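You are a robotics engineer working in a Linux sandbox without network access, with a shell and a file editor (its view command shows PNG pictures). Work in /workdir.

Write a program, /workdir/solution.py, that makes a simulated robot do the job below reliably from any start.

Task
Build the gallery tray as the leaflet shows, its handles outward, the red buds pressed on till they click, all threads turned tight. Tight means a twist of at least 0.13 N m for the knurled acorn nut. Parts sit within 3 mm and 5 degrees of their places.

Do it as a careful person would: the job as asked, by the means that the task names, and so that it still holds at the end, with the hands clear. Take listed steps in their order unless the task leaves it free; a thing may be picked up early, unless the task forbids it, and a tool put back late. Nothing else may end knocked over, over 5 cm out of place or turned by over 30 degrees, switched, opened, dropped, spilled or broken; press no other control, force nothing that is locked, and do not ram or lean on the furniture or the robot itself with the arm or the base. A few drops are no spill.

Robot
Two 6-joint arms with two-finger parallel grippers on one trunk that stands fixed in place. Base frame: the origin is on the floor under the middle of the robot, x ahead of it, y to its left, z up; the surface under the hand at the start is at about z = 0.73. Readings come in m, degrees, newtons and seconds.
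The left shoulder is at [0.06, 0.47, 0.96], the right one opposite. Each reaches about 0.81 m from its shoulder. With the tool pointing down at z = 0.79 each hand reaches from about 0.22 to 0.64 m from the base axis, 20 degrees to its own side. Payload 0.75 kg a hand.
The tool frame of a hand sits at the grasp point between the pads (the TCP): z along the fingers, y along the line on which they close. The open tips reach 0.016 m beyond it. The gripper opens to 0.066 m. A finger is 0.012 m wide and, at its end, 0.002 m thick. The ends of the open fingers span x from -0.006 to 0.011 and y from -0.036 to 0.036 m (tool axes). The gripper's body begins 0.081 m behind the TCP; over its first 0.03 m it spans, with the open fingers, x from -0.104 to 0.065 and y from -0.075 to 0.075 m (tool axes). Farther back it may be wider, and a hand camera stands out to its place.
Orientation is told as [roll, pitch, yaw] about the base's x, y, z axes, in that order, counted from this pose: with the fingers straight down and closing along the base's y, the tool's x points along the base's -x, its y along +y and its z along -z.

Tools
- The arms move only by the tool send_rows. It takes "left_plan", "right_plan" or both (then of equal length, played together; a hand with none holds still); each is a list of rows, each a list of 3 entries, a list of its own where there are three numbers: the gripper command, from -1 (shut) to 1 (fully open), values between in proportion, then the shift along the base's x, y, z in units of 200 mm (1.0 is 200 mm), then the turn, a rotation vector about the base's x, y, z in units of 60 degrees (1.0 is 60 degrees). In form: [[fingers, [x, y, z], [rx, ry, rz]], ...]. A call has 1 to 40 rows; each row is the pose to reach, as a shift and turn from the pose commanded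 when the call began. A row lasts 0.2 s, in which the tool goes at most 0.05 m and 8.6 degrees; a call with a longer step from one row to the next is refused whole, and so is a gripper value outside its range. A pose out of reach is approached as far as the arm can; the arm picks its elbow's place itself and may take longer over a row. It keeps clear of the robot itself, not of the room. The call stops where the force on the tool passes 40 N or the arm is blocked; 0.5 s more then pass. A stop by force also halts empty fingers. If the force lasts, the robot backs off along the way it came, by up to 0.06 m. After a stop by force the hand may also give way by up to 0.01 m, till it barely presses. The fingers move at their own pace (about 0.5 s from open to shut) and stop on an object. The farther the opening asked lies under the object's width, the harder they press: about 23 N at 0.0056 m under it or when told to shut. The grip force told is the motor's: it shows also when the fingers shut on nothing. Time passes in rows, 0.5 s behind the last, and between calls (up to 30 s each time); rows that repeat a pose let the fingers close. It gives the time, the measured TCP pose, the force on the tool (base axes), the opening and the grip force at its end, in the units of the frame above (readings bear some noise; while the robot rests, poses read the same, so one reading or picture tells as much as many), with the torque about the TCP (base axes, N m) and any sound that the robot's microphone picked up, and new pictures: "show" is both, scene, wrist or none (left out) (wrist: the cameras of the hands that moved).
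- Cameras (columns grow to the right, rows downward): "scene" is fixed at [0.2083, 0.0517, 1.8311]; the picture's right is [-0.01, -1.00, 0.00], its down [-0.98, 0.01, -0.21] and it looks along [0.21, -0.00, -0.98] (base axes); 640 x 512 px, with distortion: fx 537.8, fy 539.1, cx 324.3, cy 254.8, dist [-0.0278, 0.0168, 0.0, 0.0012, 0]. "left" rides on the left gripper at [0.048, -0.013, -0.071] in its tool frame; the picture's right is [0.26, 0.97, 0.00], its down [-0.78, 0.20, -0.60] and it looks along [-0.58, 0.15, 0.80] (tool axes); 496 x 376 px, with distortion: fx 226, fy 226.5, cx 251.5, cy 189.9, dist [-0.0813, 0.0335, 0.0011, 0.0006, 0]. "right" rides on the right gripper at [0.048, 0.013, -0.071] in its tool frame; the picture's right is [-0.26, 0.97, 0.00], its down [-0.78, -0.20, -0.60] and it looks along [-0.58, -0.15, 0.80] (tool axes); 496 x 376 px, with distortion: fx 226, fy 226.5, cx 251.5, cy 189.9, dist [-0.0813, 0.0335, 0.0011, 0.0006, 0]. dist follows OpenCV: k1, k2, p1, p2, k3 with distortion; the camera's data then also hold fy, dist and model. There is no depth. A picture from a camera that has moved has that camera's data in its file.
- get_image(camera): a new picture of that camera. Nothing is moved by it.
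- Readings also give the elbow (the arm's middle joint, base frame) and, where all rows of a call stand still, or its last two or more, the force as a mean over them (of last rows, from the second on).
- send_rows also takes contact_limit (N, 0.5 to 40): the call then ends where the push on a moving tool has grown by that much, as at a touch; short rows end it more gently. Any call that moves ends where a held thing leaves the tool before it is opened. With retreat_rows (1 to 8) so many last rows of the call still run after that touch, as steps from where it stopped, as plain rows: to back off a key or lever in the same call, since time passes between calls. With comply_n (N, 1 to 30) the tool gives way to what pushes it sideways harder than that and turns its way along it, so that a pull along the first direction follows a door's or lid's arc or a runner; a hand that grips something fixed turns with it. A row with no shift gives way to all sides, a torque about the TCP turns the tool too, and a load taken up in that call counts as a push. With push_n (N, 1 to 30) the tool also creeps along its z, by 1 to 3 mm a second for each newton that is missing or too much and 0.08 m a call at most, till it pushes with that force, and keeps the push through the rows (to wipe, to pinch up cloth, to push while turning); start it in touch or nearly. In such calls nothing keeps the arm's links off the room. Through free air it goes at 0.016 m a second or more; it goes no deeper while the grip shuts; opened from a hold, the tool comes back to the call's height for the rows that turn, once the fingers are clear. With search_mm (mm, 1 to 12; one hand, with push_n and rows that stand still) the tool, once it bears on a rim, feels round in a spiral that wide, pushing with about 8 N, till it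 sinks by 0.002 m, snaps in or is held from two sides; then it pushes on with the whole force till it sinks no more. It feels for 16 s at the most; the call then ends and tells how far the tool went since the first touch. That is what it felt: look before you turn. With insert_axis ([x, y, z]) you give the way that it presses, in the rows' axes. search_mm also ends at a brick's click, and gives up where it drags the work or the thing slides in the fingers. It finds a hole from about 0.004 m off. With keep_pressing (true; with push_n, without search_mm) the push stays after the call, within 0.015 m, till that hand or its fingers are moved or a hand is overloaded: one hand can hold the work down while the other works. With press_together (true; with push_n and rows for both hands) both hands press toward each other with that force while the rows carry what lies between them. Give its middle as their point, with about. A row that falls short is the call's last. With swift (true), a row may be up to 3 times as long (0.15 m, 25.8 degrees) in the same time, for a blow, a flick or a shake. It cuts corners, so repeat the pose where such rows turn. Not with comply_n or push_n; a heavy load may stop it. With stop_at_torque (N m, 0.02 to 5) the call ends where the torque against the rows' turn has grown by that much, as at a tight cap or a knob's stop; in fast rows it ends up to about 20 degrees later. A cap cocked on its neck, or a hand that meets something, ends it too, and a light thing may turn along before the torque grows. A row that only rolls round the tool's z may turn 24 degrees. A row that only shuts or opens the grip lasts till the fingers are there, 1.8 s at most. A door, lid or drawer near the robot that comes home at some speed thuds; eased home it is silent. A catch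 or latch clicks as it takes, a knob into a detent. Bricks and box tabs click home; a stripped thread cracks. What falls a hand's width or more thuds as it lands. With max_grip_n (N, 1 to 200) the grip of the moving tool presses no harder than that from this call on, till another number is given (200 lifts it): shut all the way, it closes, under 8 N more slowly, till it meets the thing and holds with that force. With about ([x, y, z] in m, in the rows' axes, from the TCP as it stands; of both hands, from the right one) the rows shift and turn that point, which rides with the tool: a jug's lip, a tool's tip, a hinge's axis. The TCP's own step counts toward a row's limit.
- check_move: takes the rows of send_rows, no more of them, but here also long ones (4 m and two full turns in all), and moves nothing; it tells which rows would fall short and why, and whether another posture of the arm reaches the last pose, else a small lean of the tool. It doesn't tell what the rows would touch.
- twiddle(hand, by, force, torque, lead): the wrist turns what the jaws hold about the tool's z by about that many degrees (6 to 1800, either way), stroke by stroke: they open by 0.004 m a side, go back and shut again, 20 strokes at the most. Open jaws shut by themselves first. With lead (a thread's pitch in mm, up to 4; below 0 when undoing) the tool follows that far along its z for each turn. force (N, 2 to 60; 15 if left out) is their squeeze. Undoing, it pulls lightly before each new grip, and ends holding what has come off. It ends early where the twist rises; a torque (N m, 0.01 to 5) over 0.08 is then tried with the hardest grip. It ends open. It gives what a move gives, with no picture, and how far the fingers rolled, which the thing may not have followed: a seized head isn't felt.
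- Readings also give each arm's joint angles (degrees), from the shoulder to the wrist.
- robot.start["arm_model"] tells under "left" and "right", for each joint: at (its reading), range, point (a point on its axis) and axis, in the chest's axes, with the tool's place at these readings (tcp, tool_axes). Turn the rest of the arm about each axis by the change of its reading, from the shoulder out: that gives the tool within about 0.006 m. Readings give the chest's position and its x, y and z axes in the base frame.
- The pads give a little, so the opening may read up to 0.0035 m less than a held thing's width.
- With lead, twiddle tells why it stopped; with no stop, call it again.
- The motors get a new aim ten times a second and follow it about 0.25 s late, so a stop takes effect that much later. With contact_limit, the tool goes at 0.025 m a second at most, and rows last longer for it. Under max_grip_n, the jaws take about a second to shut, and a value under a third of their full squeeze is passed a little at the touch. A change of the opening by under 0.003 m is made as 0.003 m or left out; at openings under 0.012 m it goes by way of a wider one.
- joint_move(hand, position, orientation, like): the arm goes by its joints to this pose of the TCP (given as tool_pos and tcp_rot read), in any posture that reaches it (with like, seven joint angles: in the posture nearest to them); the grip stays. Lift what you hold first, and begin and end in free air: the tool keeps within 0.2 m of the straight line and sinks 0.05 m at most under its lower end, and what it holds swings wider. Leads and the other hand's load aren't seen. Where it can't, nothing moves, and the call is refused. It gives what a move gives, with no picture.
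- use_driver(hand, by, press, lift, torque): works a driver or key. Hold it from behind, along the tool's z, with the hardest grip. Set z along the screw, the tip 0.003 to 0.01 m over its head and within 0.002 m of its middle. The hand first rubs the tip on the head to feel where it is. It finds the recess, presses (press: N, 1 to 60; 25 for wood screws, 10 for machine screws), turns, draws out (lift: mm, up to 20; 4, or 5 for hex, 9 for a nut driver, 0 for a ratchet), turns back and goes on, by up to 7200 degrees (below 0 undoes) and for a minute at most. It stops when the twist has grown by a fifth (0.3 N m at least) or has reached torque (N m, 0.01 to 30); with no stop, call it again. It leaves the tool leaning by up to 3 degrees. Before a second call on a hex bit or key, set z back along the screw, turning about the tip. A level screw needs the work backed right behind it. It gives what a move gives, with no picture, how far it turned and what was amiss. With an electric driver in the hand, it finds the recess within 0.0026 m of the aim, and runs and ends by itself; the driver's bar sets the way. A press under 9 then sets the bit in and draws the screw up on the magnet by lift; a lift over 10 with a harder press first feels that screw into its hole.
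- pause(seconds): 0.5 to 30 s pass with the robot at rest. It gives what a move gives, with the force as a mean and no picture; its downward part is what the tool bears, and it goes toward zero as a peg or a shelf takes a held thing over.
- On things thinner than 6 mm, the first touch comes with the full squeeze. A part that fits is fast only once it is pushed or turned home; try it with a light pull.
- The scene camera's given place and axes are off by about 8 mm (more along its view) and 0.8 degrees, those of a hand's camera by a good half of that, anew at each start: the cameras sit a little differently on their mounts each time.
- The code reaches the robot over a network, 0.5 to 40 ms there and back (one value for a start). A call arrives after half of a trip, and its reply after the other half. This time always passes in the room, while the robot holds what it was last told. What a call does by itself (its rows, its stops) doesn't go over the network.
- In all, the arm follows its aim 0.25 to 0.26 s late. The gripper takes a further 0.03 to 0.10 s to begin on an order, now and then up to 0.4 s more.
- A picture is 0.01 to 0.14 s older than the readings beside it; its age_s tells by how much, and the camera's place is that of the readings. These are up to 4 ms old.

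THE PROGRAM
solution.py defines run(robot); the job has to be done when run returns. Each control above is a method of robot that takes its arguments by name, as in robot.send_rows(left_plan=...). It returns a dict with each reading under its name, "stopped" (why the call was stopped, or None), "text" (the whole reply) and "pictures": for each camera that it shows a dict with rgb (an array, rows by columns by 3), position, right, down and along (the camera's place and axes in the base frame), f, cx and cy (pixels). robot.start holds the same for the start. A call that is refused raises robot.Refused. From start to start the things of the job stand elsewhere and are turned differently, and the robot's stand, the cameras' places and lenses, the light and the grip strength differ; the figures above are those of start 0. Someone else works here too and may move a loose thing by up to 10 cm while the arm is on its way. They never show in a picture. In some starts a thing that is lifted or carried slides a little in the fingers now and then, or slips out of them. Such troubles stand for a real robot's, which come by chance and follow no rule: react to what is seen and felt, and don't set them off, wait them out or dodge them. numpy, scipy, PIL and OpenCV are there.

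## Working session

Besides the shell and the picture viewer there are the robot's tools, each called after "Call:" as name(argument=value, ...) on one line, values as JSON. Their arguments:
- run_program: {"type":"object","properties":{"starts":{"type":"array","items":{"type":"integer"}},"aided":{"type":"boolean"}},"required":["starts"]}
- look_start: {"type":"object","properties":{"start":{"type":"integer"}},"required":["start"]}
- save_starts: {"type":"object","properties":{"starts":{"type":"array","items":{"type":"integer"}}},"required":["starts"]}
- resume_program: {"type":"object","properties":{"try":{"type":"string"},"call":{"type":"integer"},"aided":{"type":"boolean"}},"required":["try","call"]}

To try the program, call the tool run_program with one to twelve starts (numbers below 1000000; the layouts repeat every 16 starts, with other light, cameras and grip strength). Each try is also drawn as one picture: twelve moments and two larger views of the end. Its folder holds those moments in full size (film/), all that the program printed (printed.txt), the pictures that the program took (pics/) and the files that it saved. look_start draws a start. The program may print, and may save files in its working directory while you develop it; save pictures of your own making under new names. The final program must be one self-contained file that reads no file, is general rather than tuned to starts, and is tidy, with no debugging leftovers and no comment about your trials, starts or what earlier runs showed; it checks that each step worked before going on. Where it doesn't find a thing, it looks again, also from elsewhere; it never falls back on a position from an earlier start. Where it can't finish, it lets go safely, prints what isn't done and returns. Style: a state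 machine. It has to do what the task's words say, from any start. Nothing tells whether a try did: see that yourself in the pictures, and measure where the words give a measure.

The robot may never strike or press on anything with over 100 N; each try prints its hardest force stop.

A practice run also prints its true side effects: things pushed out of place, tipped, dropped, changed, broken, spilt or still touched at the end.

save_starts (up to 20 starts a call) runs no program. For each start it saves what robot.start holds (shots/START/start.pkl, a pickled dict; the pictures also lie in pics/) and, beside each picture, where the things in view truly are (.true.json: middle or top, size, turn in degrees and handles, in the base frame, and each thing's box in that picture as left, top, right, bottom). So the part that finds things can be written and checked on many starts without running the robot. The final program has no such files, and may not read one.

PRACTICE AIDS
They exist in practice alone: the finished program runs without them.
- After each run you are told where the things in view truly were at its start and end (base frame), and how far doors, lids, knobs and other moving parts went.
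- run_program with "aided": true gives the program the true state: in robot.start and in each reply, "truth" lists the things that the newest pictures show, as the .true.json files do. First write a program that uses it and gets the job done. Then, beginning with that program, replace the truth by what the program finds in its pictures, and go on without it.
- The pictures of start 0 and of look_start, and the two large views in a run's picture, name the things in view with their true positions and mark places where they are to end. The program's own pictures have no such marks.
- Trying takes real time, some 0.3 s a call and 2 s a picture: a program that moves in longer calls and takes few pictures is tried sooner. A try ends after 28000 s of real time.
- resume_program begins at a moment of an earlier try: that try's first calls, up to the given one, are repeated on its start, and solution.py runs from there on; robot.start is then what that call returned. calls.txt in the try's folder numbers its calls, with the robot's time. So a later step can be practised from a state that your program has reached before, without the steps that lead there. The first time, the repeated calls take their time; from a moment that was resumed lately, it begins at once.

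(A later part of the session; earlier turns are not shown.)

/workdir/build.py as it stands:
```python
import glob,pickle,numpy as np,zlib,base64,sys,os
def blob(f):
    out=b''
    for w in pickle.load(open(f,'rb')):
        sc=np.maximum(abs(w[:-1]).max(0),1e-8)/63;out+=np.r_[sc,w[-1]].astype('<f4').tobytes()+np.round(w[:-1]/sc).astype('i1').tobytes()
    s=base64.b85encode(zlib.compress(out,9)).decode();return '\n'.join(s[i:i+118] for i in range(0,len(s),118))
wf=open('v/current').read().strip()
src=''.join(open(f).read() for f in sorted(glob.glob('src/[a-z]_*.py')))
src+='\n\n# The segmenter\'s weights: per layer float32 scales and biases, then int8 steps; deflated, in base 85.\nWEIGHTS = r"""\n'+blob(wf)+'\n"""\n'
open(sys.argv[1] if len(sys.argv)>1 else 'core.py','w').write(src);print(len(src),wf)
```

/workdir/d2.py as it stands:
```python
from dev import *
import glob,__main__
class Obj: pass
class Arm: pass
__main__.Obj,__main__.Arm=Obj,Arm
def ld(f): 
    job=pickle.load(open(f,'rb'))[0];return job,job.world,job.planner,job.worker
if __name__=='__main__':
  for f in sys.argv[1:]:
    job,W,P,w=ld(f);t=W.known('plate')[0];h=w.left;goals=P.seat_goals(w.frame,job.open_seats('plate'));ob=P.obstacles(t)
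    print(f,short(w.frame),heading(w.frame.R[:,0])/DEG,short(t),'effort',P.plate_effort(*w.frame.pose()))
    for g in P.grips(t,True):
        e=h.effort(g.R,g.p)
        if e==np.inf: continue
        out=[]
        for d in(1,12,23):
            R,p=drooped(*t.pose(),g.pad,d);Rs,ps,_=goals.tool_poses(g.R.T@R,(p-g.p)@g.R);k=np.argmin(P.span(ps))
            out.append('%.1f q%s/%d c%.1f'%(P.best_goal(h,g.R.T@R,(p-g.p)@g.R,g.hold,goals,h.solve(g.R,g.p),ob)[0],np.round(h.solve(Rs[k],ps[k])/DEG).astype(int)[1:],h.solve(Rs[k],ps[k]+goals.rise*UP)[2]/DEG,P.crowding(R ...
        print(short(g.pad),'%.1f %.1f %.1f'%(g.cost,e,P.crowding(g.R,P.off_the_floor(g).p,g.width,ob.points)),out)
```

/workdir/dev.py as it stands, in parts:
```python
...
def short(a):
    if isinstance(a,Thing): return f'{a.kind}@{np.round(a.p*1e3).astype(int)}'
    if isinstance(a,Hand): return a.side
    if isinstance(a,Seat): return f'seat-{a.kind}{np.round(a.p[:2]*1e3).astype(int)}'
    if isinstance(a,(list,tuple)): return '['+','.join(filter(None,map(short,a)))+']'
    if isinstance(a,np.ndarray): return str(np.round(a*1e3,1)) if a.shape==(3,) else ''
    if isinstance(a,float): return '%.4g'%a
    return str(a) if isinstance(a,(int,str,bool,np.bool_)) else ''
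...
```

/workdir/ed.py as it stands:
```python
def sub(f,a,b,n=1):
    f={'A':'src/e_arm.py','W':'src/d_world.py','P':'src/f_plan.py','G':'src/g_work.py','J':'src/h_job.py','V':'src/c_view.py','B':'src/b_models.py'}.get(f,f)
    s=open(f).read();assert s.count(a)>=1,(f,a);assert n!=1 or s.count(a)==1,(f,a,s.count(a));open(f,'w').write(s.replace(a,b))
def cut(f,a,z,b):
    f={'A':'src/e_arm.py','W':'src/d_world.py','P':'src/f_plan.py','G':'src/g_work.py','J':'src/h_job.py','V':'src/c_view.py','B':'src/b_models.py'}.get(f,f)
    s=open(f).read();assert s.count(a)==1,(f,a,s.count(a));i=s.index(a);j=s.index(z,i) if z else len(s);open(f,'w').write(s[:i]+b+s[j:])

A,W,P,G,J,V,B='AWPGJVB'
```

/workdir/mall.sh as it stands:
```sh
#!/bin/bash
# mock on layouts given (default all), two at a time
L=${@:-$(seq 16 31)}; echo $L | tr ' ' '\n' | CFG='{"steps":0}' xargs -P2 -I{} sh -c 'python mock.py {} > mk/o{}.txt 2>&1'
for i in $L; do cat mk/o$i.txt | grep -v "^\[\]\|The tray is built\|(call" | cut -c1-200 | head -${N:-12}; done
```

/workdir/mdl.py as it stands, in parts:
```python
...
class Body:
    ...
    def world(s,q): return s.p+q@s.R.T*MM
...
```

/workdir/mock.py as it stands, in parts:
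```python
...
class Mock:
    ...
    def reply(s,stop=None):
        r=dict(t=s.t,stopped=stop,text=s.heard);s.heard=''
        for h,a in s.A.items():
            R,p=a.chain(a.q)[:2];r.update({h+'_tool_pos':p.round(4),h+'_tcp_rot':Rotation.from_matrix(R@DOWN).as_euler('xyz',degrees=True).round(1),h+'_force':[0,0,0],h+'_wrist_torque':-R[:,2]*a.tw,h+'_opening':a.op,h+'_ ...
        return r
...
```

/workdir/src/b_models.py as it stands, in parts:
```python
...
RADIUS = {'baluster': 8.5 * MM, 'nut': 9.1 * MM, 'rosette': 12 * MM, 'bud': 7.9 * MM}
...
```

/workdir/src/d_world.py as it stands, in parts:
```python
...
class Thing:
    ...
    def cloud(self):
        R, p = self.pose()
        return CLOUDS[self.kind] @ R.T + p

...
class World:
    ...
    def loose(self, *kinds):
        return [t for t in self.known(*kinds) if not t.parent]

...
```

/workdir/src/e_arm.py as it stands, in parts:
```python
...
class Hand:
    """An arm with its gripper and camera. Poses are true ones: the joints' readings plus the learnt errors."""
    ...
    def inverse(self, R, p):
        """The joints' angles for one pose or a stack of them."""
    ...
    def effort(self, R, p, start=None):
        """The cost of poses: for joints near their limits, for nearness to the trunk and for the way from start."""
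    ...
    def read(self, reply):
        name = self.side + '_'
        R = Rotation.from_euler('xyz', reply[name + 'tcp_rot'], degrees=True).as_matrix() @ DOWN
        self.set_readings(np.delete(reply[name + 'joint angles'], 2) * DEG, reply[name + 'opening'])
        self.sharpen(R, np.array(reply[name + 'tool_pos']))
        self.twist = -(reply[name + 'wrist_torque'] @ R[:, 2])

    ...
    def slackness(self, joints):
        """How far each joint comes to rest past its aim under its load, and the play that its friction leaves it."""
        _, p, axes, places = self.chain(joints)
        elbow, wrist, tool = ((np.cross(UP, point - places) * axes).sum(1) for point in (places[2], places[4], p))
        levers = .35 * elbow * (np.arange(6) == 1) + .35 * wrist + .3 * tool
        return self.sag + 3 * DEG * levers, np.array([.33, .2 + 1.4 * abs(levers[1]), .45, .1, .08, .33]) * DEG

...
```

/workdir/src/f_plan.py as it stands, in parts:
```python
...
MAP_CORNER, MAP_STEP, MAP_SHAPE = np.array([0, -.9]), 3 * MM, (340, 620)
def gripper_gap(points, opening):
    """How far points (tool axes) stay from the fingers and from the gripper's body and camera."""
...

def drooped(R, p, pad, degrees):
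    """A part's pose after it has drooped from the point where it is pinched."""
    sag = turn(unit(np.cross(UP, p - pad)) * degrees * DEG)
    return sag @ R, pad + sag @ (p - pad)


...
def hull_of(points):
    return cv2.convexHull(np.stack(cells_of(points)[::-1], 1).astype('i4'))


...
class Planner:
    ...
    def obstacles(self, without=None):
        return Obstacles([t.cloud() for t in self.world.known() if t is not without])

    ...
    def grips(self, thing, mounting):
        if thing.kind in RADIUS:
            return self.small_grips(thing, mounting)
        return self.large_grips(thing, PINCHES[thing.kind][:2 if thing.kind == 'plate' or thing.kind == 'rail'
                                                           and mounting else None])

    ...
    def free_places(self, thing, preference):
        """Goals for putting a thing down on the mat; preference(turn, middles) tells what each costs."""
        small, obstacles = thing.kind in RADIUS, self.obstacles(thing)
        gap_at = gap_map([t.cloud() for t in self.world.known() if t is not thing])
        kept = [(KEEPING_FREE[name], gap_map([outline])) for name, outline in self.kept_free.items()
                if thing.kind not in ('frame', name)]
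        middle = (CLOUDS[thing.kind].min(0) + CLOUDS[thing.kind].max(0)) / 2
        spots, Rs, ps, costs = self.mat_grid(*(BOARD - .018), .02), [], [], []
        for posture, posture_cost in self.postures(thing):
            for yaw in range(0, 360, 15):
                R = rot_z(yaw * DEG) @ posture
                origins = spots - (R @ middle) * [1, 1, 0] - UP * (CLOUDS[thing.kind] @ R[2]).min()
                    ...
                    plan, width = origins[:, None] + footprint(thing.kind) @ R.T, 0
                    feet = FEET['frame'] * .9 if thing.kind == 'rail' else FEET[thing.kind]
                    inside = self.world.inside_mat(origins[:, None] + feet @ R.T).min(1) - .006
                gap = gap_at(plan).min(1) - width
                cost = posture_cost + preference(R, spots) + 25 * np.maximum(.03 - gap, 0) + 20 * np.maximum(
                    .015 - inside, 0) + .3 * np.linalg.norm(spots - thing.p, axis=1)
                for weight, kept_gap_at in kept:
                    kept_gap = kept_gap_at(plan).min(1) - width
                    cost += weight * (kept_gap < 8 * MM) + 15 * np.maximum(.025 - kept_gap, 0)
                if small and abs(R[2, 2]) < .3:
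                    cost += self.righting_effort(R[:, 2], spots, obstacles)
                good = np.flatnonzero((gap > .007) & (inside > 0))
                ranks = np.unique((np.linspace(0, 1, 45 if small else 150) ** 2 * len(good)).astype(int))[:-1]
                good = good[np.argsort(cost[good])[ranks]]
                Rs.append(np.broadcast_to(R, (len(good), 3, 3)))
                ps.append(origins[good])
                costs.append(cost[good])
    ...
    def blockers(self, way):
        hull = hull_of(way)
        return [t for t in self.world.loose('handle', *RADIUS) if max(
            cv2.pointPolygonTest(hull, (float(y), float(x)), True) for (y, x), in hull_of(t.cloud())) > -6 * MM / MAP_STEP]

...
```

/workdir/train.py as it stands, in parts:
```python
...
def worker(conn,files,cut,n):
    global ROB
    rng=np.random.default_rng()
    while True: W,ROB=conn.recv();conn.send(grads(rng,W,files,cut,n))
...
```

View /workdir/v/m.png

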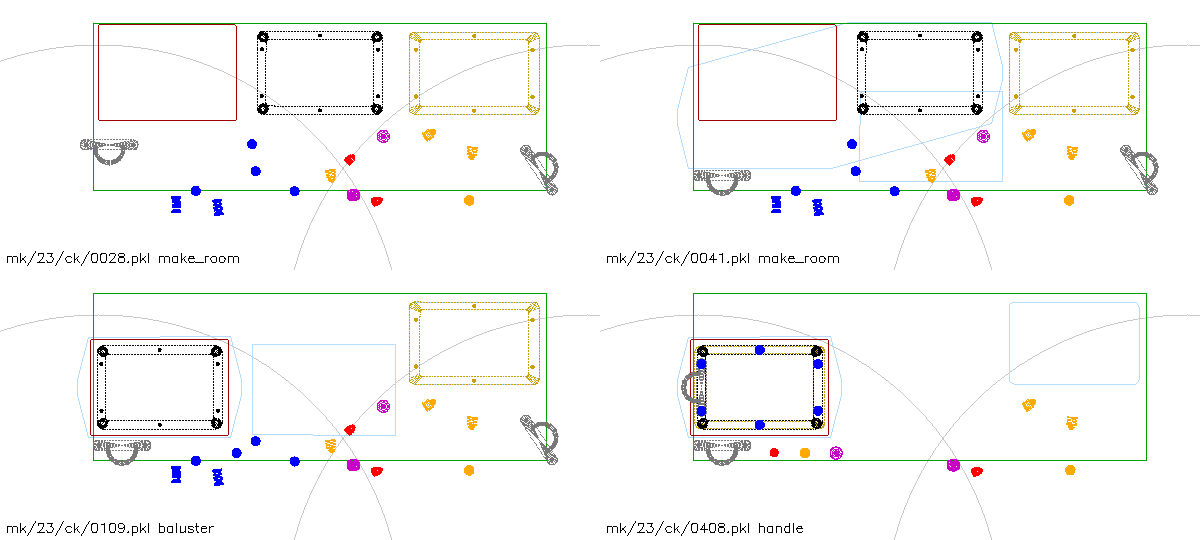

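```bash
cd /workdir; cat > /tmp/a.py <<'E'
from d2 import *
job,W,P,w=ld('mk/23/ck/0408.pkl');t=W.loose('handle')[0];ob=P.obstacles(t);h=w.left
for g in P.grips(t,False):
    e=h.effort(g.R,g.p)
    if e<np.inf: print('%.1f %.1f'%(g.cost,e),short(g.pad),'gap %.1f'%(gripper_gap((ob.points-g.p)@g.R,g.width)*1e3))
print(short(t),short(w.frame),short(W.mat))
E
python /tmp/a.py | tail -n 30; sed -n 1,160p src/b_models.py | grep -n "handle" 
```

```text
3.1 0.0 [392.6 383.3 741.6] gap -16.1
3.1 0.0 [392.6 383.3 741.6] gap -13.2
1.8 0.0 [392.6 383.3 741.6] gap -9.2
1.9 0.0 [392.6 383.3 741.6] gap -10.7
1.9 0.0 [392.6 383.3 741.6] gap -9.5
2.1 0.0 [392.6 383.3 741.6] gap -11.3
2.1 0.0 [392.6 383.3 741.6] gap -10.3
2.5 0.0 [392.6 383.3 741.6] gap -14.5
2.5 0.0 [392.6 383.3 741.6] gap -11.6
3.1 0.0 [392.6 383.3 741.6] gap -27.9
3.1 0.0 [392.6 383.3 741.6] gap -13.4
1.8 0.0 [392.8 467.3 741.5] gap -9.3
1.9 0.0 [392.8 467.3 741.5] gap -8.6
1.9 0.0 [392.8 467.3 741.5] gap -9.5
2.1 0.0 [392.8 467.3 741.5] gap -8.5
2.1 0.0 [392.8 467.3 741.5] gap -10.3
2.5 0.0 [392.8 467.3 741.5] gap -8.6
2.5 0.0 [392.8 467.3 741.5] gap -11.5
3.1 0.0 [392.8 467.3 741.5] gap -8.4
3.1 0.0 [392.8 467.3 741.5] gap -13.2
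1.8 0.0 [392.8 467.3 741.5] gap -9.3
1.9 0.0 [392.8 467.3 741.5] gap -10.2
1.9 0.0 [392.8 467.3 741.5] gap -8.7
2.1 0.0 [392.8 467.3 741.5] gap -11.5
2.1 0.0 [392.8 467.3 741.5] gap -7.8
2.5 0.0 [392.8 467.3 741.5] gap -19.7
2.5 0.0 [392.8 467.3 741.5] gap -8.6
3.1 0.0 [392.8 467.3 741.5] gap -28.8
3.1 0.0 [392.8 467.3 741.5] gap -8.4
handle@[393 425 740] frame@[504 353 740] mat@[524  45 740]
120:    'handle': [slab([(9.6, 55.1, 8, 0), (9.6, 55.1, 8, 8), (0, 0, 0, 8)], [HANDLE_SIDE, HANDLE_TOP]),
137:COUNT = {'frame': 1, 'plate': 1, 'rail': 1, 'handle': 2, 'baluster': 6, 'nut': 4, 'rosette': 2, 'bud': 2}
138:LARGE = ('plate', 'rail', 'frame', 'handle')
143:    ('frame', 111, 71), ('plate', 25, 25), ('handle', 9, 12), ('baluster', 4, 4), ('nut', 4, 4), ('rosette', 4, 4),
```

```bash
cd /workdir; cat > /tmp/e.py <<'E'
from ed import *
sub(P,"""                    cost += weight * (kept_gap < 8 * MM) + 15 * np.maximum(.025 - kept_gap, 0)""",
"""                    cost += weight * (kept_gap < room + 2 * MM) + 15 * np.maximum(room + .02 - kept_gap, 0)""")
sub(P,"""        small, obstacles = thing.kind in RADIUS, self.obstacles(thing)
""","""        small, obstacles, room = thing.kind in RADIUS, self.obstacles(thing), room_for(thing)
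""")
sub(P,"""def drooped(""",'''def room_for(thing):
    """How far from the tray a part has to lie for the fingers to get at it."""
    return (19 if thing.kind == 'handle' else 6) * MM


def drooped(''')
sub(P,"""        return [t for t in self.world.loose('handle', *RADIUS) if max(
            cv2.pointPolygonTest(hull, (float(y), float(x)), True) for (y, x), in hull_of(t.cloud())) > -6 * MM / MAP_STEP]""",
"""        return [t for t in self.world.loose('handle', *RADIUS) if room_for(t) / MAP_STEP > -max(
            cv2.pointPolygonTest(hull, (float(y), float(x)), True) for (y, x), in hull_of(t.cloud()))]""")
E
python /tmp/e.py; python build.py; N=6 timeout 570 ./mall.sh 23 17 18 19 20 21 22 24
```

```text
437147 v/w4.pkl
# 23
  MOCK 314 hand in floor -0.0077165566312533684
Setback in step "nut": the arm fell short of its aim.
  MOCK 778 hand in floor -0.002428451317633362
  MOCK 875 left hits bud -1.3
state done calls 882 sim 1290s real 84s cpu 80s setbacks 1
# 17
  MOCK 251 hand in floor -0.005662752607842214
Setback in step "nut": the arm fell short of its aim.
state done calls 827 sim 1210s real 77s cpu 74s setbacks 1
# 18
  MOCK 67 left hits frame -1.2
  MOCK 105 left hits frame -10.8
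  MOCK 106 left hits frame -8.1
  MOCK 293 hand in floor -0.004821103689433115
Setback in step "nut": the arm fell short of its aim.
# 19
  MOCK 122 left hits frame -1.6
  MOCK 132 left hits frame -8.7
  MOCK 346 hand in floor -0.004988044191463259
state done calls 931 sim 1377s real 86s cpu 82s setbacks 0
# 20
  MOCK 61 left hits plate -1.1
  MOCK 221 hand in floor -0.0020728111350926115
  MOCK 249 hand in floor -0.005552186324791486
Setback in step "nut": the arm fell short of its aim.
  MOCK 721 hand in floor -0.0030416827999264484
# 21
  MOCK 91 left hits frame -1.2
  MOCK 129 left hits frame -10.8
  MOCK 130 left hits frame -7.6
  MOCK 293 hand in floor -0.004980428866270925
Setback in step "nut": the arm fell short of its aim.
# 22
  MOCK 112 hand in floor -0.0025296669838180685
  MOCK 287 hand in floor -0.004736132334239307
Setback in step "nut": the arm fell short of its aim.
  MOCK 844 left hits frame -1.0
  MOCK 844 left hits bud -3.9
# 24
  MOCK 87 left hits frame -10.6
  MOCK 88 left hits frame -7.8
  MOCK 288 hand in floor -0.004854187336357785
Setback in step "nut": the arm fell short of its aim.
  MOCK 749 hand in floor -0.0021333759431846344
```

```bash
cd /workdir; grep -n -B28 -A22 "SETBACK" mk/17/trace.txt | cut -c1-190
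```

```text
837- 586  842.8   roll -316 q6 158 twist -0.100 op 26.0 [559.7 232.4 842.5]
838- 587  842.8   look l 587 plat:0.99/268 rail:0.98/466 fram:1.00/39 | frame[-0.2  1.8  0.2]t0/0
839- 588  844.0   line_up 0.2 [-0.  -0.2  0. ] h9.2
840- 589  845.5   sink 833.2 miss -1.2 off [-0.4  0.  -1.2] op26.0 Fz0
841- 590  846.2   fingers [] -> 18.1
842- 591  849.5   roll 316 q6 -158 twist 0.100 op 18.1 [560.  232.3 832. ]
843- 592  850.2   fingers [0.026] -> 26.0
844- 593  851.5   go l 1 [559.7 232.6 842.2] miss [-0.  -0.1  0.2] [ 0. -0. -0.]  op26.0 Fz0 q [  26   51   51   -2   81 -158]
845- 594  854.8   roll -316 q6 158 twist -0.100 op 26.0 [559.7 232.5 842.4]
846- 595  854.8   look l 595 plat:1.00/267 rail:0.99/464 fram:1.00/39 | frame[-0.2  1.8  0.2]t0/0
847- 596  856.0   line_up 0.2 [-0.  -0.2  0. ] h9.1
848- 597  857.5   sink 833.2 miss -1.3 off [-0.5  0.1 -1.4] op26.0 Fz0
849- 598  858.2   fingers [] -> 18.1
850- 599  861.5   roll 316 q6 -158 twist 0.100 op 18.1 [560.  232.3 831.8]
851- 600  862.2   fingers [0.026] -> 26.0
852- 601  863.5   go l 1 [559.7 232.6 842.2] miss [-0.  -0.1  0.1] [-0.  0.  0.]  op26.0 Fz0 q [  26   51   51   -2   81 -158]
853- 602  866.8   roll -316 q6 158 twist -0.100 op 26.0 [559.7 232.5 842.3]
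854- 603  866.8   look l 603 plat:1.00/264 rail:0.98/462 fram:1.00/39 | frame[-0.2  1.8  0.2]t0/0
855- 604  868.0   line_up 0.2 [-0.1 -0.2  0. ] h9.0
856- 605  869.3   sink 833.2 miss -1.4 off [-0.5  0.  -1.4] op26.0 Fz0
857- 606  870.0   fingers [] -> 18.1
858- 607  873.1   !! torque []
859- 607  873.1   roll 316 q6 -135 twist 0.255 op 18.1 [560.1 232.2 831.8]
860- 609  874.7   roll 6 q6 -141 twist 0.307 op 18.1 [560.2 232.2 831.8]
861- 609  874.7   leave [seat-nut[-112  -45]]
862- 609  874.7     let_go [left,0.007,0.039]
863- 610  875.4       fingers [0.02509] -> 25.1
864- 612  876.9       joint_move left None [0.6 0.2 0.9] [  -1.5    0.9 -167. ]
865: 612  876.9       SETBACK the arm fell short of its aim
866- 612  876.9 free_hands []
867- 612  876.9   let_go [left,0.007,0.005]
868- 613  877.6     fingers [0.03209] -> 32.1
869- 614  878.5     go l 1 [565.  229.7 895.3] miss [ 0.   0.1 -0.1] [-0.   0.1  0.1]  op32.1 Fz0 q [  26   49   45   -2   87 -141]
870- 614  878.5 ===== nut
871- 614  878.5 find [nut]
872- 614  878.5 transfer [[nut@[ 384 -142  749]]]
873- 614  878.5   pick [nut@[ 384 -142  749],[left,right],False]
874- 614  878.5     grasp [nut@[ 384 -142  749],[left,right]]
875- 616  884.7       go l 1 [310. 460. 950.] miss [-0.2 -0.  -0.4] [-0.   0.1  0. ]  op32.1 Fz0 q [  3 -15 128  -2  69   2]
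876- 617  888.4       go r 2 [ 402.4 -142.7  782.3] miss [-0.6  0.3 -0.6] [0.  0.1 0. ]  op31.2 Fz0 q [38 54 64 14 85 34]
877- 618  888.4       look r 618  | 
878- 619  890.0       go r 1 [ 402.4 -142.7  761.5] miss [ 0.1  0.1 -0.2] [ 0.1  0.  -0.1]  op31.2 Fz0 q [38 56 64 14 83 33]
879- 620  890.9       line_up 0.0 [ 0. -0.  0.] h4.0
880- 621  892.0       sink 756.5 miss -0.3 off [-0.  -0.1 -0.3] op31.2 Fz0
881- 622  892.7       fingers [] -> 18.0
882- 622  892.7   put_down [right]
883- 623  898.8     go r 3 [387.4 103.8 784.5] miss [ 0.1  0.  -0.3] [-0.  0. -0.]  op18.0 Fz0 q [ 67  54  67 -42  23  52]
884- 624  898.8     look r 624 plat:0.97/156 rail:1.00/128 fram:0.87/74 nut*:1.00/65 | frame[-0.2  1.8  0.2]t0/0 nut[-0.2  1.8  0.1]t19/19
885- 625  900.4     go r 1 [387.4 103.8 766.5] miss [-0.2  0.2 -0.2] [0. 0. 0.]  op18.0 Fz0 q [ 67  56  67 -44  22  55]
886- 626  901.7     go r 1 [387.4 103.8 760.5] miss [-0.4  0.2  1.6] [ 0.1  0.2 -0.2] T op18.0 Fz0 q [ 67  57  66 -44  22  55]
887- 626  901.7     let_go [right,0.01,0.035]
```

```bash
cd /workdir; cat rr.py; grep -n "def joint_move" -A12 mock.py; grep -n "def send_rows" -A45 mock.py | cut -c1-220
```

```text
"""rr.py run a b: readings"""
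import pickle,numpy as np,sys
np.set_printoptions(precision=1,suppress=True,linewidth=200)
for n,k,r in pickle.load(open(f'runs/{sys.argv[1]}/rows.pkl','rb')):
    if int(sys.argv[2])<=n<=int(sys.argv[3]):
        h='left' if 'left_plan' in k or k.get('hand')=='left' else 'right';rows=k.get(h+'_plan',[[0,[0]*3,[0]*3]])
        print(f"{n} {h[0]} {len(rows)} d {np.array(rows[-1][1])*200} r {np.array(rows[-1][2])*60} p {np.array(r[h+'_tool_pos'])*1e3} rot {np.array(r[h+'_tcp_rot'])} F {np.array(r[h+'_force']).round()} q {np.delete(r[h+'_joint angles'],2)}".replace('  ',' ').replace('  ',' ').replace('[ ','['))
39:    def joint_move(s,hand,position,orientation,like):
40-        a=s.A[hand];a.cmd=Rotation.from_euler('xyz',orientation,degrees=True).as_matrix()@DOWN,np.array(position);a.q=a.inverse(*a.cmd);return s.reply()
41-    def get(s,k): return next(o for o in s.T if o.kind==k)
42-    def say(s,key,*a):
43-        if key not in s.told: s.told.add(key);dev.PX.log('MOCK',*a);print('  MOCK',dev.PX.n,*a)
44-    def floor(s,p): m=s.T[0];return np.where((abs((p-m.p)@m.R)[...,:2]<BOARD).all(-1),.74,.73)
45-    def stack(s,k):
46-        return 22+sum({'plate':2.2,'baluster':29.9,'rail':8,'handle':8,'rosette':8}.get(o.kind,0) for o in s.T if o.on is not None and k in o.on and not o.by)
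47-    def studs(s,o):
48-        F=s.get('frame');H={'plate':STUDS,'rail':STUDS,'handle':[(0,45),(0,-45)]}.get(o.kind,[(0,0)]);H=np.c_[H,np.zeros(len(H))]*MM
49-        if o.kind in('baluster','rosette') and o.R[2,2]<0: H[:,2]=HEIGHT[o.kind]
50-        h=(H@o.R.T+o.p-F.p)@F.R/MM;d=np.linalg.norm(h[:,None,:2]-np.array(STUDS),axis=2);return d.argmin(1),d.min(1),h[:,2]
51-    def block(s,a):
101:    def send_rows(s,stop_at_torque=None,**k):
102-        (h,rows),=k.items();a=s.A[h[:-5]];R0,p0=a.cmd;stop=None
103-        if not 1<=len(rows)<=40: raise s.Refused('rows')
104-        P=[a.cmd]+[(turn(np.array(r[2])*60*DEG)@R0,p0+np.array(r[1])*.2) for r in rows]
105-        for (Ra,pa),(Rb,pb) in zip(P,P[1:]):
106-            w=turn_of(Ra.T@Rb)
107-            if norm(pa-pb)>.05 or norm(w)>(24 if norm(w[:2])<1e-3 and norm(pa-pb)<1e-5 else 8.6)*DEG: raise s.Refused(f'step {norm(pa-pb)} {w/DEG}')
108-        for r,(R,p) in zip(rows,P[1:]):
109-            s.t+=.2;a.cmd=R,p;s.fingers(a,r[0]);q=a.inverse(R,p);q[5]+=2*np.pi*np.round((a.q[5]-q[5])/2/np.pi)
110-            if np.isnan(q).any() or (q<LOWEST-11*DEG).any() or (q>HIGHEST+2.5*DEG).any(): s.say(('lim',dev.PX.n),'joint limit',q/DEG)
111-            if abs(q-a.q).max()>30*DEG: s.say(('jump',dev.PX.n),'joint jump',(q-a.q)/DEG,a.q/DEG)
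112-            a.sag=np.array([0,.15,-.1,0,.1,0])*DEG;sag,play=Hand.slackness(a,q);play*=.92;q=q+sag;old=s.true(a);q6=a.q[5];a.q=np.clip(a.q,q-play,q+play);o=a.held;a.tw=.1*np.sign(q6-a.q[5])
113-            if o and o.kind=='nut' and o.on is not None:
114-                o.turned+=(q6-a.q[5])/DEG;a.tw+=np.clip((o.turned-2160)*.009,0,.27)
115-                if o.pinned: F=s.get('frame');o.p=o.p+UP*((76-min(o.turned/360,6))*MM+F.p[2]-o.p[2])
116-                if stop_at_torque and a.tw>.1+stop_at_torque: stop='torque';a.cmd=a.chain(a.q)[:2];break
117-            if o and o.pinned and o.kind=='plate':
118-                R1,p1=s.true(a);S=rot_z(turn_of(R1@old[0].T)[2])
119-                for x in(o,s.get('frame')): x.R,x.p=S@x.R,(p1+S@(x.p-old[1]))*[1,1,0]+x.p[2]*UP
120-            elif o and not o.pinned:
121-                s.carry(a);up=s.block(a)
122-                if up>0: R1,p1=a.chain(a.q)[:2];q6=a.q[5];a.q=a.inverse(R1,p1+up*UP);a.q[5]=q6;s.carry(a)
123-            R1,p1=s.true(a);C=gripper_corners(a.op)@R1.T+p1
124-            if (C[:,2]-s.floor(C)).min()<-.002: s.say(('floor',dev.PX.n),'hand in floor',(C[:,2]-s.floor(C)).min())
125-            b=s.A['left' if a.side=='right' else 'right'];R2,p2=s.true(b)
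126-            if norm(p1-R1[:,2]*.1-p2+R2[:,2]*.1)<.2: s.say(('arms',dev.PX.n),'hands close',norm(p1-R1[:,2]*.1-p2+R2[:,2]*.1))
127-            for x in s.T[1:]:
128-                if x is o or norm(x.p-p1)>.35: continue
129-                c=x.cloud()[CLOUDS[x.kind][:,2]>.003*(x.kind=='plate')-1e-6];g=gripper_gap((c-p1)@R1,a.op)
130-                if g<-.001 and not(o and o.on is not None and x.kind=='frame' and g>(-.015 if o.kind=='plate' else -.003)): s.say(('hit',id(x),dev.PX.n),a.side,'hits',x.kind,round(g*1e3,1))
131-                if x.kind=='bud' and x.on is not None and not x.snap and g<-.004: x.snap=True;s.heard='heard: snap'
132-                if o and o.on is None and x.kind!='frame' and norm(x.p-o.p)<.3 and cKDTree(c).query(o.cloud(),distance_upper_bound=.0008)[0].min()<1: s.say(('hit2',id(x),dev.PX.n),o.kind,'touches',x.kind)
133-        s.t+=.5;return s.reply(stop)
134-if __name__=='__main__':
135-    cfg=json.loads(os.environ.get('CFG','{}'));cfg.setdefault('snap',0);cfg.setdefault('setbacks',6)
136-    for a in sys.argv[1:]:
137-        n=int(a);os.makedirs(f'/workdir/mk/{n}',exist_ok=True);os.chdir(f'/workdir/mk/{n}');print('#',n,flush=True);m=Mock(n%16+16,n//32)
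138-        if cfg.get('resume'): m.T,m.A,m.t=pickle.load(open(cfg['resume'],'rb'))[1]
139-        else: os.system('rm -rf ck snap')
140-        dev.run(m,cfg);print([o.kind for o in m.T[2:] if o.on is None or o.kind=='nut' and o.turned<2175 or o.kind=='bud' and not o.snap],flush=True)
```

```bash
cd /workdir; python - <<'E'
s=open('mock.py').read()
s=s.replace("a.q=a.inverse(*a.cmd);return s.reply()","q=a.inverse(*a.cmd);a.sag=np.array([0,.15,-.1,0,.1,0])*DEG;sag,play=Hand.slackness(a,q);a.q=np.clip(a.q,q+sag-play*.92,q+sag+play*.92);s.t+=1;return s.reply()")
open('mock.py','w').write(s)
E
tail -n 3 v/w5.log; N=7 timeout 570 ./mall.sh 25 26 27 28 29 30 31 18 | grep -v "hand in floor"; tail -n 2 v/w5.log
```

```text
3171 0.63 [0.4687 0.8229] 206 [93 50 43 21]
3178 0.68 [0.4809 0.8258] 203 [95 49 41 19]
3186 0.74 [0.4737 0.8237] 202 [95 51 39 18]
# 25
  MOCK 74 left hits frame -1.2
  MOCK 778 left hits bud -3.5
  MOCK 779 left hits bud -2.4
state done calls 819 sim 1188s real 76s cpu 72s setbacks 0
# 26
  MOCK 80 left hits frame -4.1
  MOCK 81 left hits frame -2.3
  MOCK 852 left hits frame -1.9
  MOCK 852 left hits bud -3.6
  MOCK 853 left hits bud -2.9
# 27
  MOCK 86 left hits frame -10.9
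  MOCK 87 left hits frame -8.1
  MOCK 780 left hits frame -1.7
  MOCK 780 left hits bud -3.6
  MOCK 781 left hits bud -2.9
# 28
  MOCK 770 left hits frame -1.7
  MOCK 770 left hits bud -3.8
  MOCK 771 left hits bud -2.8
# 29
  MOCK 58 left hits frame -1.6
  MOCK 68 left hits frame -7.5
  MOCK 69 left hits frame -2.5
  MOCK 810 left hits frame -1.3
  MOCK 810 left hits bud -3.6
# 30
  MOCK 45 left hits frame -1.6
  MOCK 55 left hits frame -10.0
  MOCK 56 left hits frame -3.1
  MOCK 92 left hits frame -11.1
  MOCK 93 left hits frame -8.4
# 31
state done calls 882 sim 1289s real 88s cpu 83s setbacks 0
# 18
  MOCK 67 left hits frame -1.2
  MOCK 105 left hits frame -10.8
  MOCK 106 left hits frame -8.1
  MOCK 811 left hits frame -1.5
  MOCK 811 left hits bud -3.6
3358 0.9 [0.4174 0.8389] 200 [111  53  24  13]
3364 0.95 [0.4171 0.8361] 203 [112  53  23  16]
```

```bash
cd /workdir; grep -h "^state" mk/o*.txt; ls runs/035_start37/ck | tail -n 12; ./tt 035_start37 560 600 170 | head -60; cat tt; sleep 60; tail -n 2 v/w5.log
```

```text
state done calls 858 sim 1247s real 83s cpu 80s setbacks 1
state done calls 827 sim 1210s real 77s cpu 74s setbacks 1
state done calls 864 sim 1248s real 80s cpu 77s setbacks 0
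state done calls 931 sim 1377s real 86s cpu 82s setbacks 0
state done calls 800 sim 1165s real 70s cpu 67s setbacks 1
state done calls 875 sim 1270s real 79s cpu 76s setbacks 2
state done calls 896 sim 1296s real 86s cpu 83s setbacks 1
state done calls 882 sim 1290s real 84s cpu 80s setbacks 1
state done calls 850 sim 1228s real 76s cpu 73s setbacks 1
state done calls 819 sim 1188s real 76s cpu 72s setbacks 0
state done calls 896 sim 1323s real 82s cpu 79s setbacks 0
state done calls 822 sim 1197s real 76s cpu 73s setbacks 0
state done calls 809 sim 1166s real 76s cpu 72s setbacks 0
state done calls 864 sim 1261s real 90s cpu 85s setbacks 0
state done calls 831 sim 1210s real 82s cpu 78s setbacks 0
state done calls 882 sim 1289s real 88s cpu 83s setbacks 0
s0110.pkl
s0188.pkl
s0367.pkl
s0382.pkl
s0422.pkl
s0469.pkl
s0484.pkl
s0630.pkl
s0708.pkl
s0718.pkl
s0736.pkl
s0752.pkl
 560 794.8 go l 1 [503.9 268.6 841.6] miss [0.1 0. -1.2] [-0.1 0.5 -0. ] op18.5 Fz-2
 561 795.8 line_up 0.8 [-0.8 0.2 0. ] h3.6
 562 797.5 sink 827.6 miss 9.9 off [-1.2 0.3 0.8] op18.5 Fz12
 563 797.5 look l 563 rail:0.54/7 hand*:0.69/207 | handle[0.7 1.8 0. ]t2/2
 564 803.4 wiggle miss [-1. -0.1 -5.5]
 565 803.4 look l 565 rail:0.41/11X hand*:0.74/201 | handle[0.1 1.1 -0.5]t1/1
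 565 803.4 slip_on -> True
 565 803.4 engage -> True
 565 803.4 push_home []
 566 804.7 go l 1 [504.2 268.1 824.5] miss [-0.4 -0. -1.1] [0.1 0.6 -0.4] T op18.3 Fz1
 567 805.6 go l 1 [504.2 268.1 818. ] miss [0.7 -0.8 3.7] [-0.1 0.3 -0.4] T op18.3 Fz9
 568 806.5 fingers [0.0243] -> 24.3
 569 808.2 go l 1 [504.4 267.2 878.9] miss [0.5 -0.6 1.5] [0.1 0.1 -0.1] op24.3 Fz-3
 570 808.2 look l 570 plat:0.11/55X rail:0.44/125X/s22 fram:0.00/17X balu:0.50/26X | frame[0.3 0.6 0. ]t0/0
 570 808.2 attach [handle@[507 267 803],seat-handle[-112 0]]
 570 808.2 ===== handle
 570 808.2 ===== nut
 570 808.2 transfer [[nut@[413 -158 746],nut@[327 -162 750],nut@[315 46 748],nut@[410 -109 750]]]
 570 808.2 grasp [nut@[413 -158 746],[left,right]]
 572 816.7 go l 1 [310. 460. 950.] miss [1.2 1.6 -0.3] [0.7 -1. -0.2] op24.3 Fz-0
 574 820.6 look r 574 | 
 576 825.4 look r 576 | 
 578 828.2 line_up 0.4 [0.2 -0.3 0. ] h6.7
 580 830.5 sink 759.1 miss 0.3 off [0.2 -0.4 0.2] op31.5 Fz1
 581 831.4 fingers [] -> 17.2
 581 831.4 put_down [right]
 583 837.6 look r 583 plat:0.35/80X rail:0.71/63 fram:0.49/86X/s15 hand:0.26/20X nut*:0.39/46X | frame[-0.4 1.3 0. ]t0/0 nut[-3. 0.6 0.9]t18/20
 587 842.8 fingers [0.0272] -> 27.0
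 588 844.3 ===== nut
 588 844.3 grasp [nut@[379 83 740],[left]]
 590 853.9 go l 2 [379.7 83.6 791.9] miss [0.2 1.8 2. ] [0.4 -0.8 -0.4] op31.3 Fz2
 591 853.9 look l 591 plat:0.58/30 rail:0.25/40X balu:0.37/21X bud:0.13/29X | 
 592 855.7 go l 1 [378.8 81.3 791.9] miss [-0.4 0.3 1.3] [0. -0. 0.1] op31.3 Fz2
 593 857.3 go l 1 [378.8 81.3 762.9] miss [-1.7 2.1 -0.7] [0.3 0.2 0.2] op31.3 Fz2
 594 858.2 line_up 0.3 [-0.3 0.2 0. ] h4.1
 595 859.3 sink 757.9 miss -0.0 off [-0.1 0.2 -0. ] op31.3 Fz2
 596 860.2 fingers [] -> 16.6
 596 860.2 mount [[seat-nut[112 45],seat-nut[-112 45],seat-nut[-112 -45],seat-nut[112 -45]]]
 596 860.2 engage []
 597 866.4 go l 3 [469.3 494.2 863. ] miss [2.8 -0.6 0.5] [-0.4 0.3 0.4] op16.5 Fz2
 598 866.4 look l 598 plat:0.87/34 rail:0.68/230 fram:0.20/23X balu:0.46/28X bud:0.11/40X nut*:0.58/57 | frame[-1.4 0.7 0. ]t0/0 nut[-2.1 0.7 -0.9]t3/1
 599 868.0 go l 1 [468.3 493.7 848.6] miss [1.2 -1.1 0.6] [-0.1 0.5 0.1] op16.5 Fz2
 600 868.0 look l 600 plat:0.90/30 rail:0.71/194 fram:0.04/19X hand:0.45/141X bud:0.19/36X nut*:0.62/51 | frame[-1.2 0.5 0. ]t0/0 nut[-1.8 1.2 -1.4]t5/0
 600 868.0 feel_in [0]
#!/bin/bash
./trc runs/$1 $2 $3 ${4:-150} | grep -v " find \|free_h\|let_go\| pick \|go r\| search" | sed 's/  */ /g; s/\[ /[/g; s/ q \[.*//; s/; the commanded.*//'
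3364 0.95 [0.4171 0.8361] 203 [112  53  23  16]
done 3417
```

```bash
cd /workdir; cat train.py | head -80; cat lab.sh; ls ds | sed 's/_.*//' | sort | uniq -c | tail -n 30
```

```text
import os;os.environ['OMP_NUM_THREADS']=os.environ['OPENBLAS_NUM_THREADS']='1'
import numpy as np,cv2,glob,pickle,sys,time,scipy.sparse as sp,multiprocessing as mp
from numpy.lib.stride_tricks import as_strided
cv2.setNumThreads(0);NC=23;S=160;CH=(24,40,56,72);DN=(1,1,1,3);UPN=(1,2,2)
def cols(x,k,st):
    pad=(k-st)//2
    if pad: x=np.pad(x,((pad,pad),(pad,pad),(0,0)))
    h,w,c=x.shape;h=(h-k)//st+1;w=(w-k)//st+1;s=x.strides
    return as_strided(x,(h,w,k,k*c),(s[0]*st,s[1]*st,s[0],s[2])).reshape(h*w,-1),h,w
def shapes():
    L=[(4,3,CH[0])]
    for l,c in enumerate(CH): L+=[(2,CH[l-1],c)]*(l>0)+[(3,c,c)]*DN[l]
    for l in(2,1,0): L+=[(1,CH[l+1],CH[l])]+[(3,CH[l],CH[l])]*UPN[l]
    return L+[(1,CH[0],32),(1,32,NC)]
SH=shapes()
def net(Wt,img,loss=None):
    it=iter(range(len(SH)));G=[None]*len(SH);tape=[]
    def conv(x,relu=True):
        i=next(it);k,ci,co=SH[i];W=Wt[i];st=2 if k%2==0 else 1;C,h,w=cols(np.maximum(x,0) if relu else x,k,st);y=C@W[:-1];y+=W[-1]
        def back(d):
            d2=d.reshape(-1,co);G[i]=np.vstack([C.T@d2,np.ones(len(d2),'f4')@d2])
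            if not relu: return
            if k==3: e=(cols(d,3,1)[0]@W[:-1].reshape(9,ci,co)[::-1].transpose(0,2,1).reshape(-1,ci)).reshape(x.shape)
            else: e=(d2@W[:-1].T).reshape(h,w,k,k*ci).transpose(0,2,1,3).reshape(x.shape)
            e*=x>0;return e
        if loss: tape.append(back)
        return y.reshape(h,w,co)
    x=conv(img,False);sk=[]
    for l in range(4):
        if l: x=conv(x)
        for _ in range(DN[l]): x=x+conv(x)
        sk.append(x)
    for l in(2,1,0):
        x=conv(x).repeat(2,0).repeat(2,1)+sk[l]
        for _ in range(UPN[l]): x=x+conv(x)
    y=conv(conv(x))
    if not loss: return y
    val,d=loss(y);d=tape.pop()(d);d=tape.pop()(d);ds=[]
    for l in(0,1,2):
        for _ in range(UPN[l]): d=d+tape.pop()(d)
        ds.append(d);d=tape.pop()(d[::2,::2]+d[1::2,::2]+d[::2,1::2]+d[1::2,1::2])
    for l in(3,2,1,0):
        if l<3: d=d+ds[l]
        for _ in range(DN[l]): d=d+tape.pop()(d)
        d=tape.pop()(d)
    return val,G
def infer(Wt,rgb): return net(Wt,np.pad(rgb,((0,8),(0,0),(0,0)),'edge').astype('f4')/64-1.7)[:188]
GROUPS=[(13,14),(15,16),(17,18,19),(20,21),(10,11,12)]
def index(files):
    C=[[] for g in GROUPS]
    for f in files:
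        a=np.load(f);L=a[...,3]
        for g,out in zip(GROUPS,C):
            m=np.isin(L,g);m|=(L==22)&(cv2.dilate(m.astype('u1'),np.ones((15,15)))>0);n,cc,st,_=cv2.connectedComponentsWithStats(m.astype('u1'))
            for i in range(1,n):
                x,y,w,h,ar=st[i]
                if ar<330 or x<3 or y<3 or x+w>493 or y+h>373: continue
                mm=(cc[y-3:y+h+3,x-3:x+w+3]==i).astype('u1');p=a[y-3:y+h+3,x-3:x+w+3]
                if np.isin(p[...,3][cv2.dilate(mm,np.ones((5,5)))>mm],(0,2)).mean()>.97: out.append((p.copy(),mm))
    return C
POOL=[]
def crop(rng,files,cut):
    hard=POOL.pop(rng.integers(len(POOL))) if len(POOL)>200 and rng.random()<.5 else None;fi=hard[0] if hard else rng.integers(len(files))
    a=np.load(files[fi]);L=a[...,3].copy();im=a[...,:3].copy();u=rng.random()
    if hard: c=np.array(hard[1:3])+rng.uniform(-35,35,2)
    else:
        pick=(L>12)&(L<22) if u<.4 else (L==5) if u<.55 else (L>2)&(L<255)&(L!=6) if u<.85 else L<255
        k=np.flatnonzero(pick[::2,::2]);k=k[rng.integers(len(k))] if len(k) else rng.integers(188*248);c=np.array([k%248,k//248])*2.+rng.uniform(-50,50,2)
    z=np.exp(rng.uniform(-.3,.5)) if rng.random()<.6 else 1.;c=np.clip(c,60/z,[496-60/z,376-60/z])
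    pasted=not hard and rng.random()<PASTE
    if pasted:
        for _ in range(rng.integers(1,5)):
            C=cut[rng.choice(5,p=[.3,.2,.22,.18,.1])];p,m=C[rng.integers(len(C))];s=np.exp(rng.uniform(-.2,.45));A=cv2.getRotationMatrix2D((m.shape[1]/2,m.shape[0]/2),rng.uniform(0,360),s);r=int(max(m.shape)*s*.72)+1
            at=(c+rng.uniform(-65,65,2)/z).astype(int);x0,y0=np.clip(at-r,0,[495,375]);x1,y1=np.clip(at+r,[x0+1,y0+1],[496,376]);A[:,2]+=at-[x0,y0]-np.array(m.shape[::-1])/2;sz=(x1-x0,y1-y0)
            al=cv2.warpAffine(m.astype('f4'),A,sz);sl=np.s_[y0:y1,x0:x1]
            if rng.random()<.6: al*=(L[sl]!=1)&(L[sl]!=255)
            near=cv2.distanceTransformWithLabels(1-m,2,3,labelType=cv2.DIST_LABEL_PIXEL)[1];pl=p[...,3][m>0][near-1];L[sl]=np.where(al>.5,cv2.warpAffine(pl,A,sz,flags=0,borderMode=1),L[sl])
            al=cv2.GaussianBlur(al,(0,0),rng.uniform(.4,.8))[...,None];im[sl]=im[sl]*(1-al)+np.minimum(cv2.warpAffine(p[...,:3].copy(),A,sz,flags=2,borderMode=1)*rng.uniform(.7,1.15),255)*al
    A=cv2.getRotationMatrix2D(tuple(c),rng.uniform(0,360) if rng.random()<.35 else rng.normal()*8,z);A[:,2]+=S/2-.5-c
    if rng.random()<.5: A[0]*=-1;A[0,2]+=S-1
#!/bin/bash
# label all runs of batch $1
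ls runs | grep "^$1_" | xargs -P2 -n1 python l5.py > v/l5.log 2>&1
     16 003
    222 004
    658 005
    385 026
    827 032
    765 035
```

```bash
cd /workdir; sed -n 80,140p train.py; cat ev.py
```

```text
    if rng.random()<.5: A[0]*=-1;A[0,2]+=S-1
    x=cv2.warpAffine(im,A,(S,S),flags=cv2.INTER_CUBIC,borderMode=cv2.BORDER_REPLICATE).astype('f4')/255
    if rng.random()<.3: x=cv2.GaussianBlur(x,(0,0),rng.uniform(.4,1.))
    g=x@np.full((3,1),1/3,'f4');x=g+(x-g)*np.float32(np.exp(rng.normal()*.13));x=cv2.pow(np.maximum(x,0),float(np.exp(rng.normal()*.12)))*np.exp(rng.normal()*.18+rng.normal(size=3)*.05).astype('f4')
    if rng.random()<.05: x*=np.float32(np.exp(rng.uniform(.3,.85)))
    x+=rng.standard_normal((S,S,3),'f4')*np.float32(rng.random()**2*.025);x=np.clip(x,0,1)*np.float32(255/64)-np.float32(1.7)
    r=int(S*.72/z);x0,y0=np.maximum(c.astype(int)-r,0);Ls=L[y0:int(c[1])+r,x0:int(c[0])+r];K=np.ones((7,7),'u1');Lp=np.where((Ls==255),0,Ls).astype('u1');hi=cv2.dilate(Lp,K)
    w=(1+(hi!=cv2.erode(Lp,K))*(3+4*(hi>2))+3*((hi>9)|(hi==5)))*(Ls!=255);k=np.flatnonzero(rng.random(w.shape,'f4')<w*(.035*z*z))
    uv=np.c_[k%w.shape[1]+x0,k//w.shape[1]+y0]@A[:,:2].T+A[:,2];q=(uv-.5)/2;ok=((q>=0)&(q<S/2-1)).all(1);q=q[ok];t=Ls.ravel()[k[ok]];i=q.astype(int);f=(q-i).astype('f4');n=len(t);b=i[:,1]*(S//2)+i[:,0]
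    B=sp.csr_matrix((np.c_[(1-f[:,0])*(1-f[:,1]),f[:,0]*(1-f[:,1]),(1-f[:,0])*f[:,1],f[:,0]*f[:,1]].ravel(),np.c_[b,b+1,b+S//2,b+S//2+1].ravel(),np.arange(n+1)*4),(n,(S//2)**2))
    def loss(y):
        l=B@y.reshape(-1,NC);l-=l.max(1,keepdims=True);p=np.exp(np.maximum(l,-30));p/=p.sum(1,keepdims=True);pt=p[np.arange(n),t].copy();p[np.arange(n),t]-=1
        bad=np.flatnonzero((pt<.15)&((t>2)|(p[:,:3].sum(1)<-.5)));gen=hard[3]+1 if hard else 0
        if not pasted and gen<4:
            for _ in range(min(rng.poisson(len(bad)/140),3 if gen==0 else 1)): j=k[ok][bad[rng.integers(len(bad))]];POOL.append((fi,j%w.shape[1]+x0,j//w.shape[1]+y0,gen))
            del POOL[:-1500]
        p*=(pt/(pt+ROB))[:,None]/2500;return np.array([-np.log(pt+1e-3).sum(),n,(pt>.5).sum()]),np.ascontiguousarray(B.T@p).reshape(y.shape)
    return x,loss
def ns(G):
    X=G/(np.linalg.norm(G)+1e-9);T=X.shape[0]>X.shape[1];X=X.T if T else X
    for _ in range(5): A=X@X.T;X=3.4445*X+(-4.775*A+2.0315*A@A)@X
    return X.T if T else X
def grads(rng,W,files,cut,n):
    tot=0;Gs=None
    for _ in range(n):
        x,loss=crop(rng,files,cut);v,G=net(W,x,loss);tot=tot+v;Gs=G if Gs is None else [a+b for a,b in zip(Gs,G)]
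    return tot,Gs
def worker(conn,files,cut,n):
    global ROB
    rng=np.random.default_rng()
    while True: W,ROB=conn.recv();conn.send(grads(rng,W,files,cut,n))
if __name__=='__main__':
    out,mins,lr,procs,PASTE=sys.argv[1],float(sys.argv[2]),float(sys.argv[3]),int(sys.argv[4]),float(sys.argv[5]);rng=np.random.default_rng();files=sorted(glob.glob('ds/*.npy'));cut=index(files[::1+len(files)//1500]);print(len(files),[len(c) for c in cut],flush=True);files+=[f for f in files if f[3:6].isdigit() and int(f[3:6])>=int(os.environ.get('NEW',999))]*int(os.environ.get('REP',1))
    W=pickle.load(open(sys.argv[6],'rb')) if len(sys.argv)>6 else [np.vstack([rng.normal(size=(k*k*a,b))*(.7 if k==3 else 1.2)/np.sqrt(k*k*a),np.zeros(b)]).astype('f4') for k,a,b in SH];N=12//procs;conn=None;warm=len(sys.argv)>6
    if procs>1: conn,c2=mp.Pipe();mp.Process(target=worker,args=(c2,files,cut,N),daemon=True).start()
    m=[0*w for w in W];v=[0*w+1e-12 for w in W];t0=time.time();step=0;acc=0;last=0
    while (f:=(time.time()-t0)/60/mins)<1:
        step+=1;ROB=np.float32(.004 if f>.15 or warm else 1e-20)
        if conn: conn.send((W,ROB))
        tot,G=grads(rng,W,files,cut,N)
        if conn: t2,G2=conn.recv();tot=tot+t2;G=[a+b for a,b in zip(G,G2)]
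        acc=acc+tot;e=lr*min(step/50,1,(1-f)/.7+.01);gn=np.sqrt(sum((g*g).sum() for g in G));avg=gn if step==1 else .98*avg+.02*min(gn,2*avg);sc=min(1,1.5*avg/gn)
        for i,(w,g) in enumerate(zip(W,G)):
            g=g*np.float32(sc);m[i]=.9*m[i]+.1*g;v[i]=.99*v[i]+.01*g*g;u=m[i]/(np.sqrt(v[i]/(1-.99**step))+1e-9)*.4
            if i<len(W)-1: u[:-1]=ns(.9*m[i][:-1]+.1*g[:-1])
            w*=np.float32(1-e*.01);w-=np.float32(e)*u
        if f>last+.05: last=f;print(step,round(f,2),(acc[[0,2]]/acc[1]).round(4),len(POOL),np.bincount([h[3] for h in POOL]+[0]),flush=True);acc=0;pickle.dump(W,open(out,'wb'))
    pickle.dump(W,open(out,'wb'));print('done',step)
"""ev.py glob step: fits of believed things in snapshots with the current core"""
from dev import *
import glob,types
def view(f,seg):
    d=pickle.load(open(f,'rb'));rgb=cv2.imread(f[:-3]+'png')[...,::-1].copy()
    v=View(types.SimpleNamespace(joints=d['joints'],opening=d['opening']),dict(f=d['focal'][0],fy=d['focal'][1],cx=d['centre'][0],cy=d['centre'][1],dist=d['lens'],rgb=rgb),seg(rgb));v.R,v.eye=d['R'],d['eye'];v.d=d;v.rgb=rgb;return v
def true_of(t,d):
    c=t['p']+t['R']@((CLOUDS[t['kind']].min(0)+CLOUDS[t['kind']].max(0))/2);L=[norm(u['centre']-c) for u in d['truth'] if NAME.get(t['kind'],'?') in u['name']]
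    return min(L,default=9)
if __name__=='__main__':
    seg=Segmenter();out=[]
    for f in sorted(glob.glob(f'runs/{sys.argv[1]}/snap/*.pkl'))[::int(sys.argv[2])]:
        v=view(f,seg);T=v.d['things']
        for t in T:
            k=t['kind']
            if k not in COUNT or k in RADIUS and not v.shows(t['p'],-10): continue
            e=true_of(t,v.d)
            if e>(.004 if k in RADIUS else .005) and k!='bud' and t['parent']!='frame': continue
            others=[(u['kind'],u['R'],u['p']) for u in T if u is not t]
            fit=Fit(v,(k,t['R'],t['p']),doubt(1.2,1.2,2,2) if k in RADIUS else doubt(1,1,.4,.4),others,.33 if k in RADIUS else .5)
            if fit.size: out.append((k,{None:'loose','frame':'on'}.get(t['parent'],'held'),norm(t['p']-v.eye),fit.size,fit.share,fit.present,fit.bare,norm(fit.shift[:3]),f))
    pickle.dump(out,open('v/ev.pkl','wb'))
    for k in COUNT:
        for w in('loose','held','on'):
            for near in(1,0):
                A=np.array([o[3:8] for o in out if o[:2]==(k,w) and (o[2]<.15)==near and o[3]>10])
                if len(A)>5: print(f"{k:8} {w:5} {'near' if near else 'far ':4} n{len(A):4} share {np.median(A[:,1]):.2f} <.5:{(A[:,1]<.5).mean():.2f} present<.25:{(A[:,2]<.25).mean():.3f} bare>.6:{(A[:,3]>.6).mean():.3f} shift {np.median(A[:,4])*1e3:.1f}")
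```

```bash
cd /workdir; echo v/w5.pkl > v/current; python build.py; (NEW=32 REP=1 nohup nice python train.py v/w6.pkl 40 0.007 2 0.3 v/w5.pkl > v/w6.log 2>&1 &) ; cat > cfg.json <<'E'
{"setbacks":8,"seconds":900,"steps":0,"resume":"/workdir/runs/035_start37/ck/0588.pkl","patch":"job.worker.left.adrift=job.worker.right.adrift=True"}
E
head -3 runs/035_start37/calls.txt; sed -n '586,590p' runs/035_start37/calls.txt | cut -c1-200
```

```text
436895 v/w5.pkl
1 1.4 s joint_move
2 2.8 s joint_move
3 4.5 s send_rows
586 841.9 s send_rows
587 842.8 s send_rows
588 844.3 s send_rows
589 849.6 s send_rows
590 853.9 s send_rows
```

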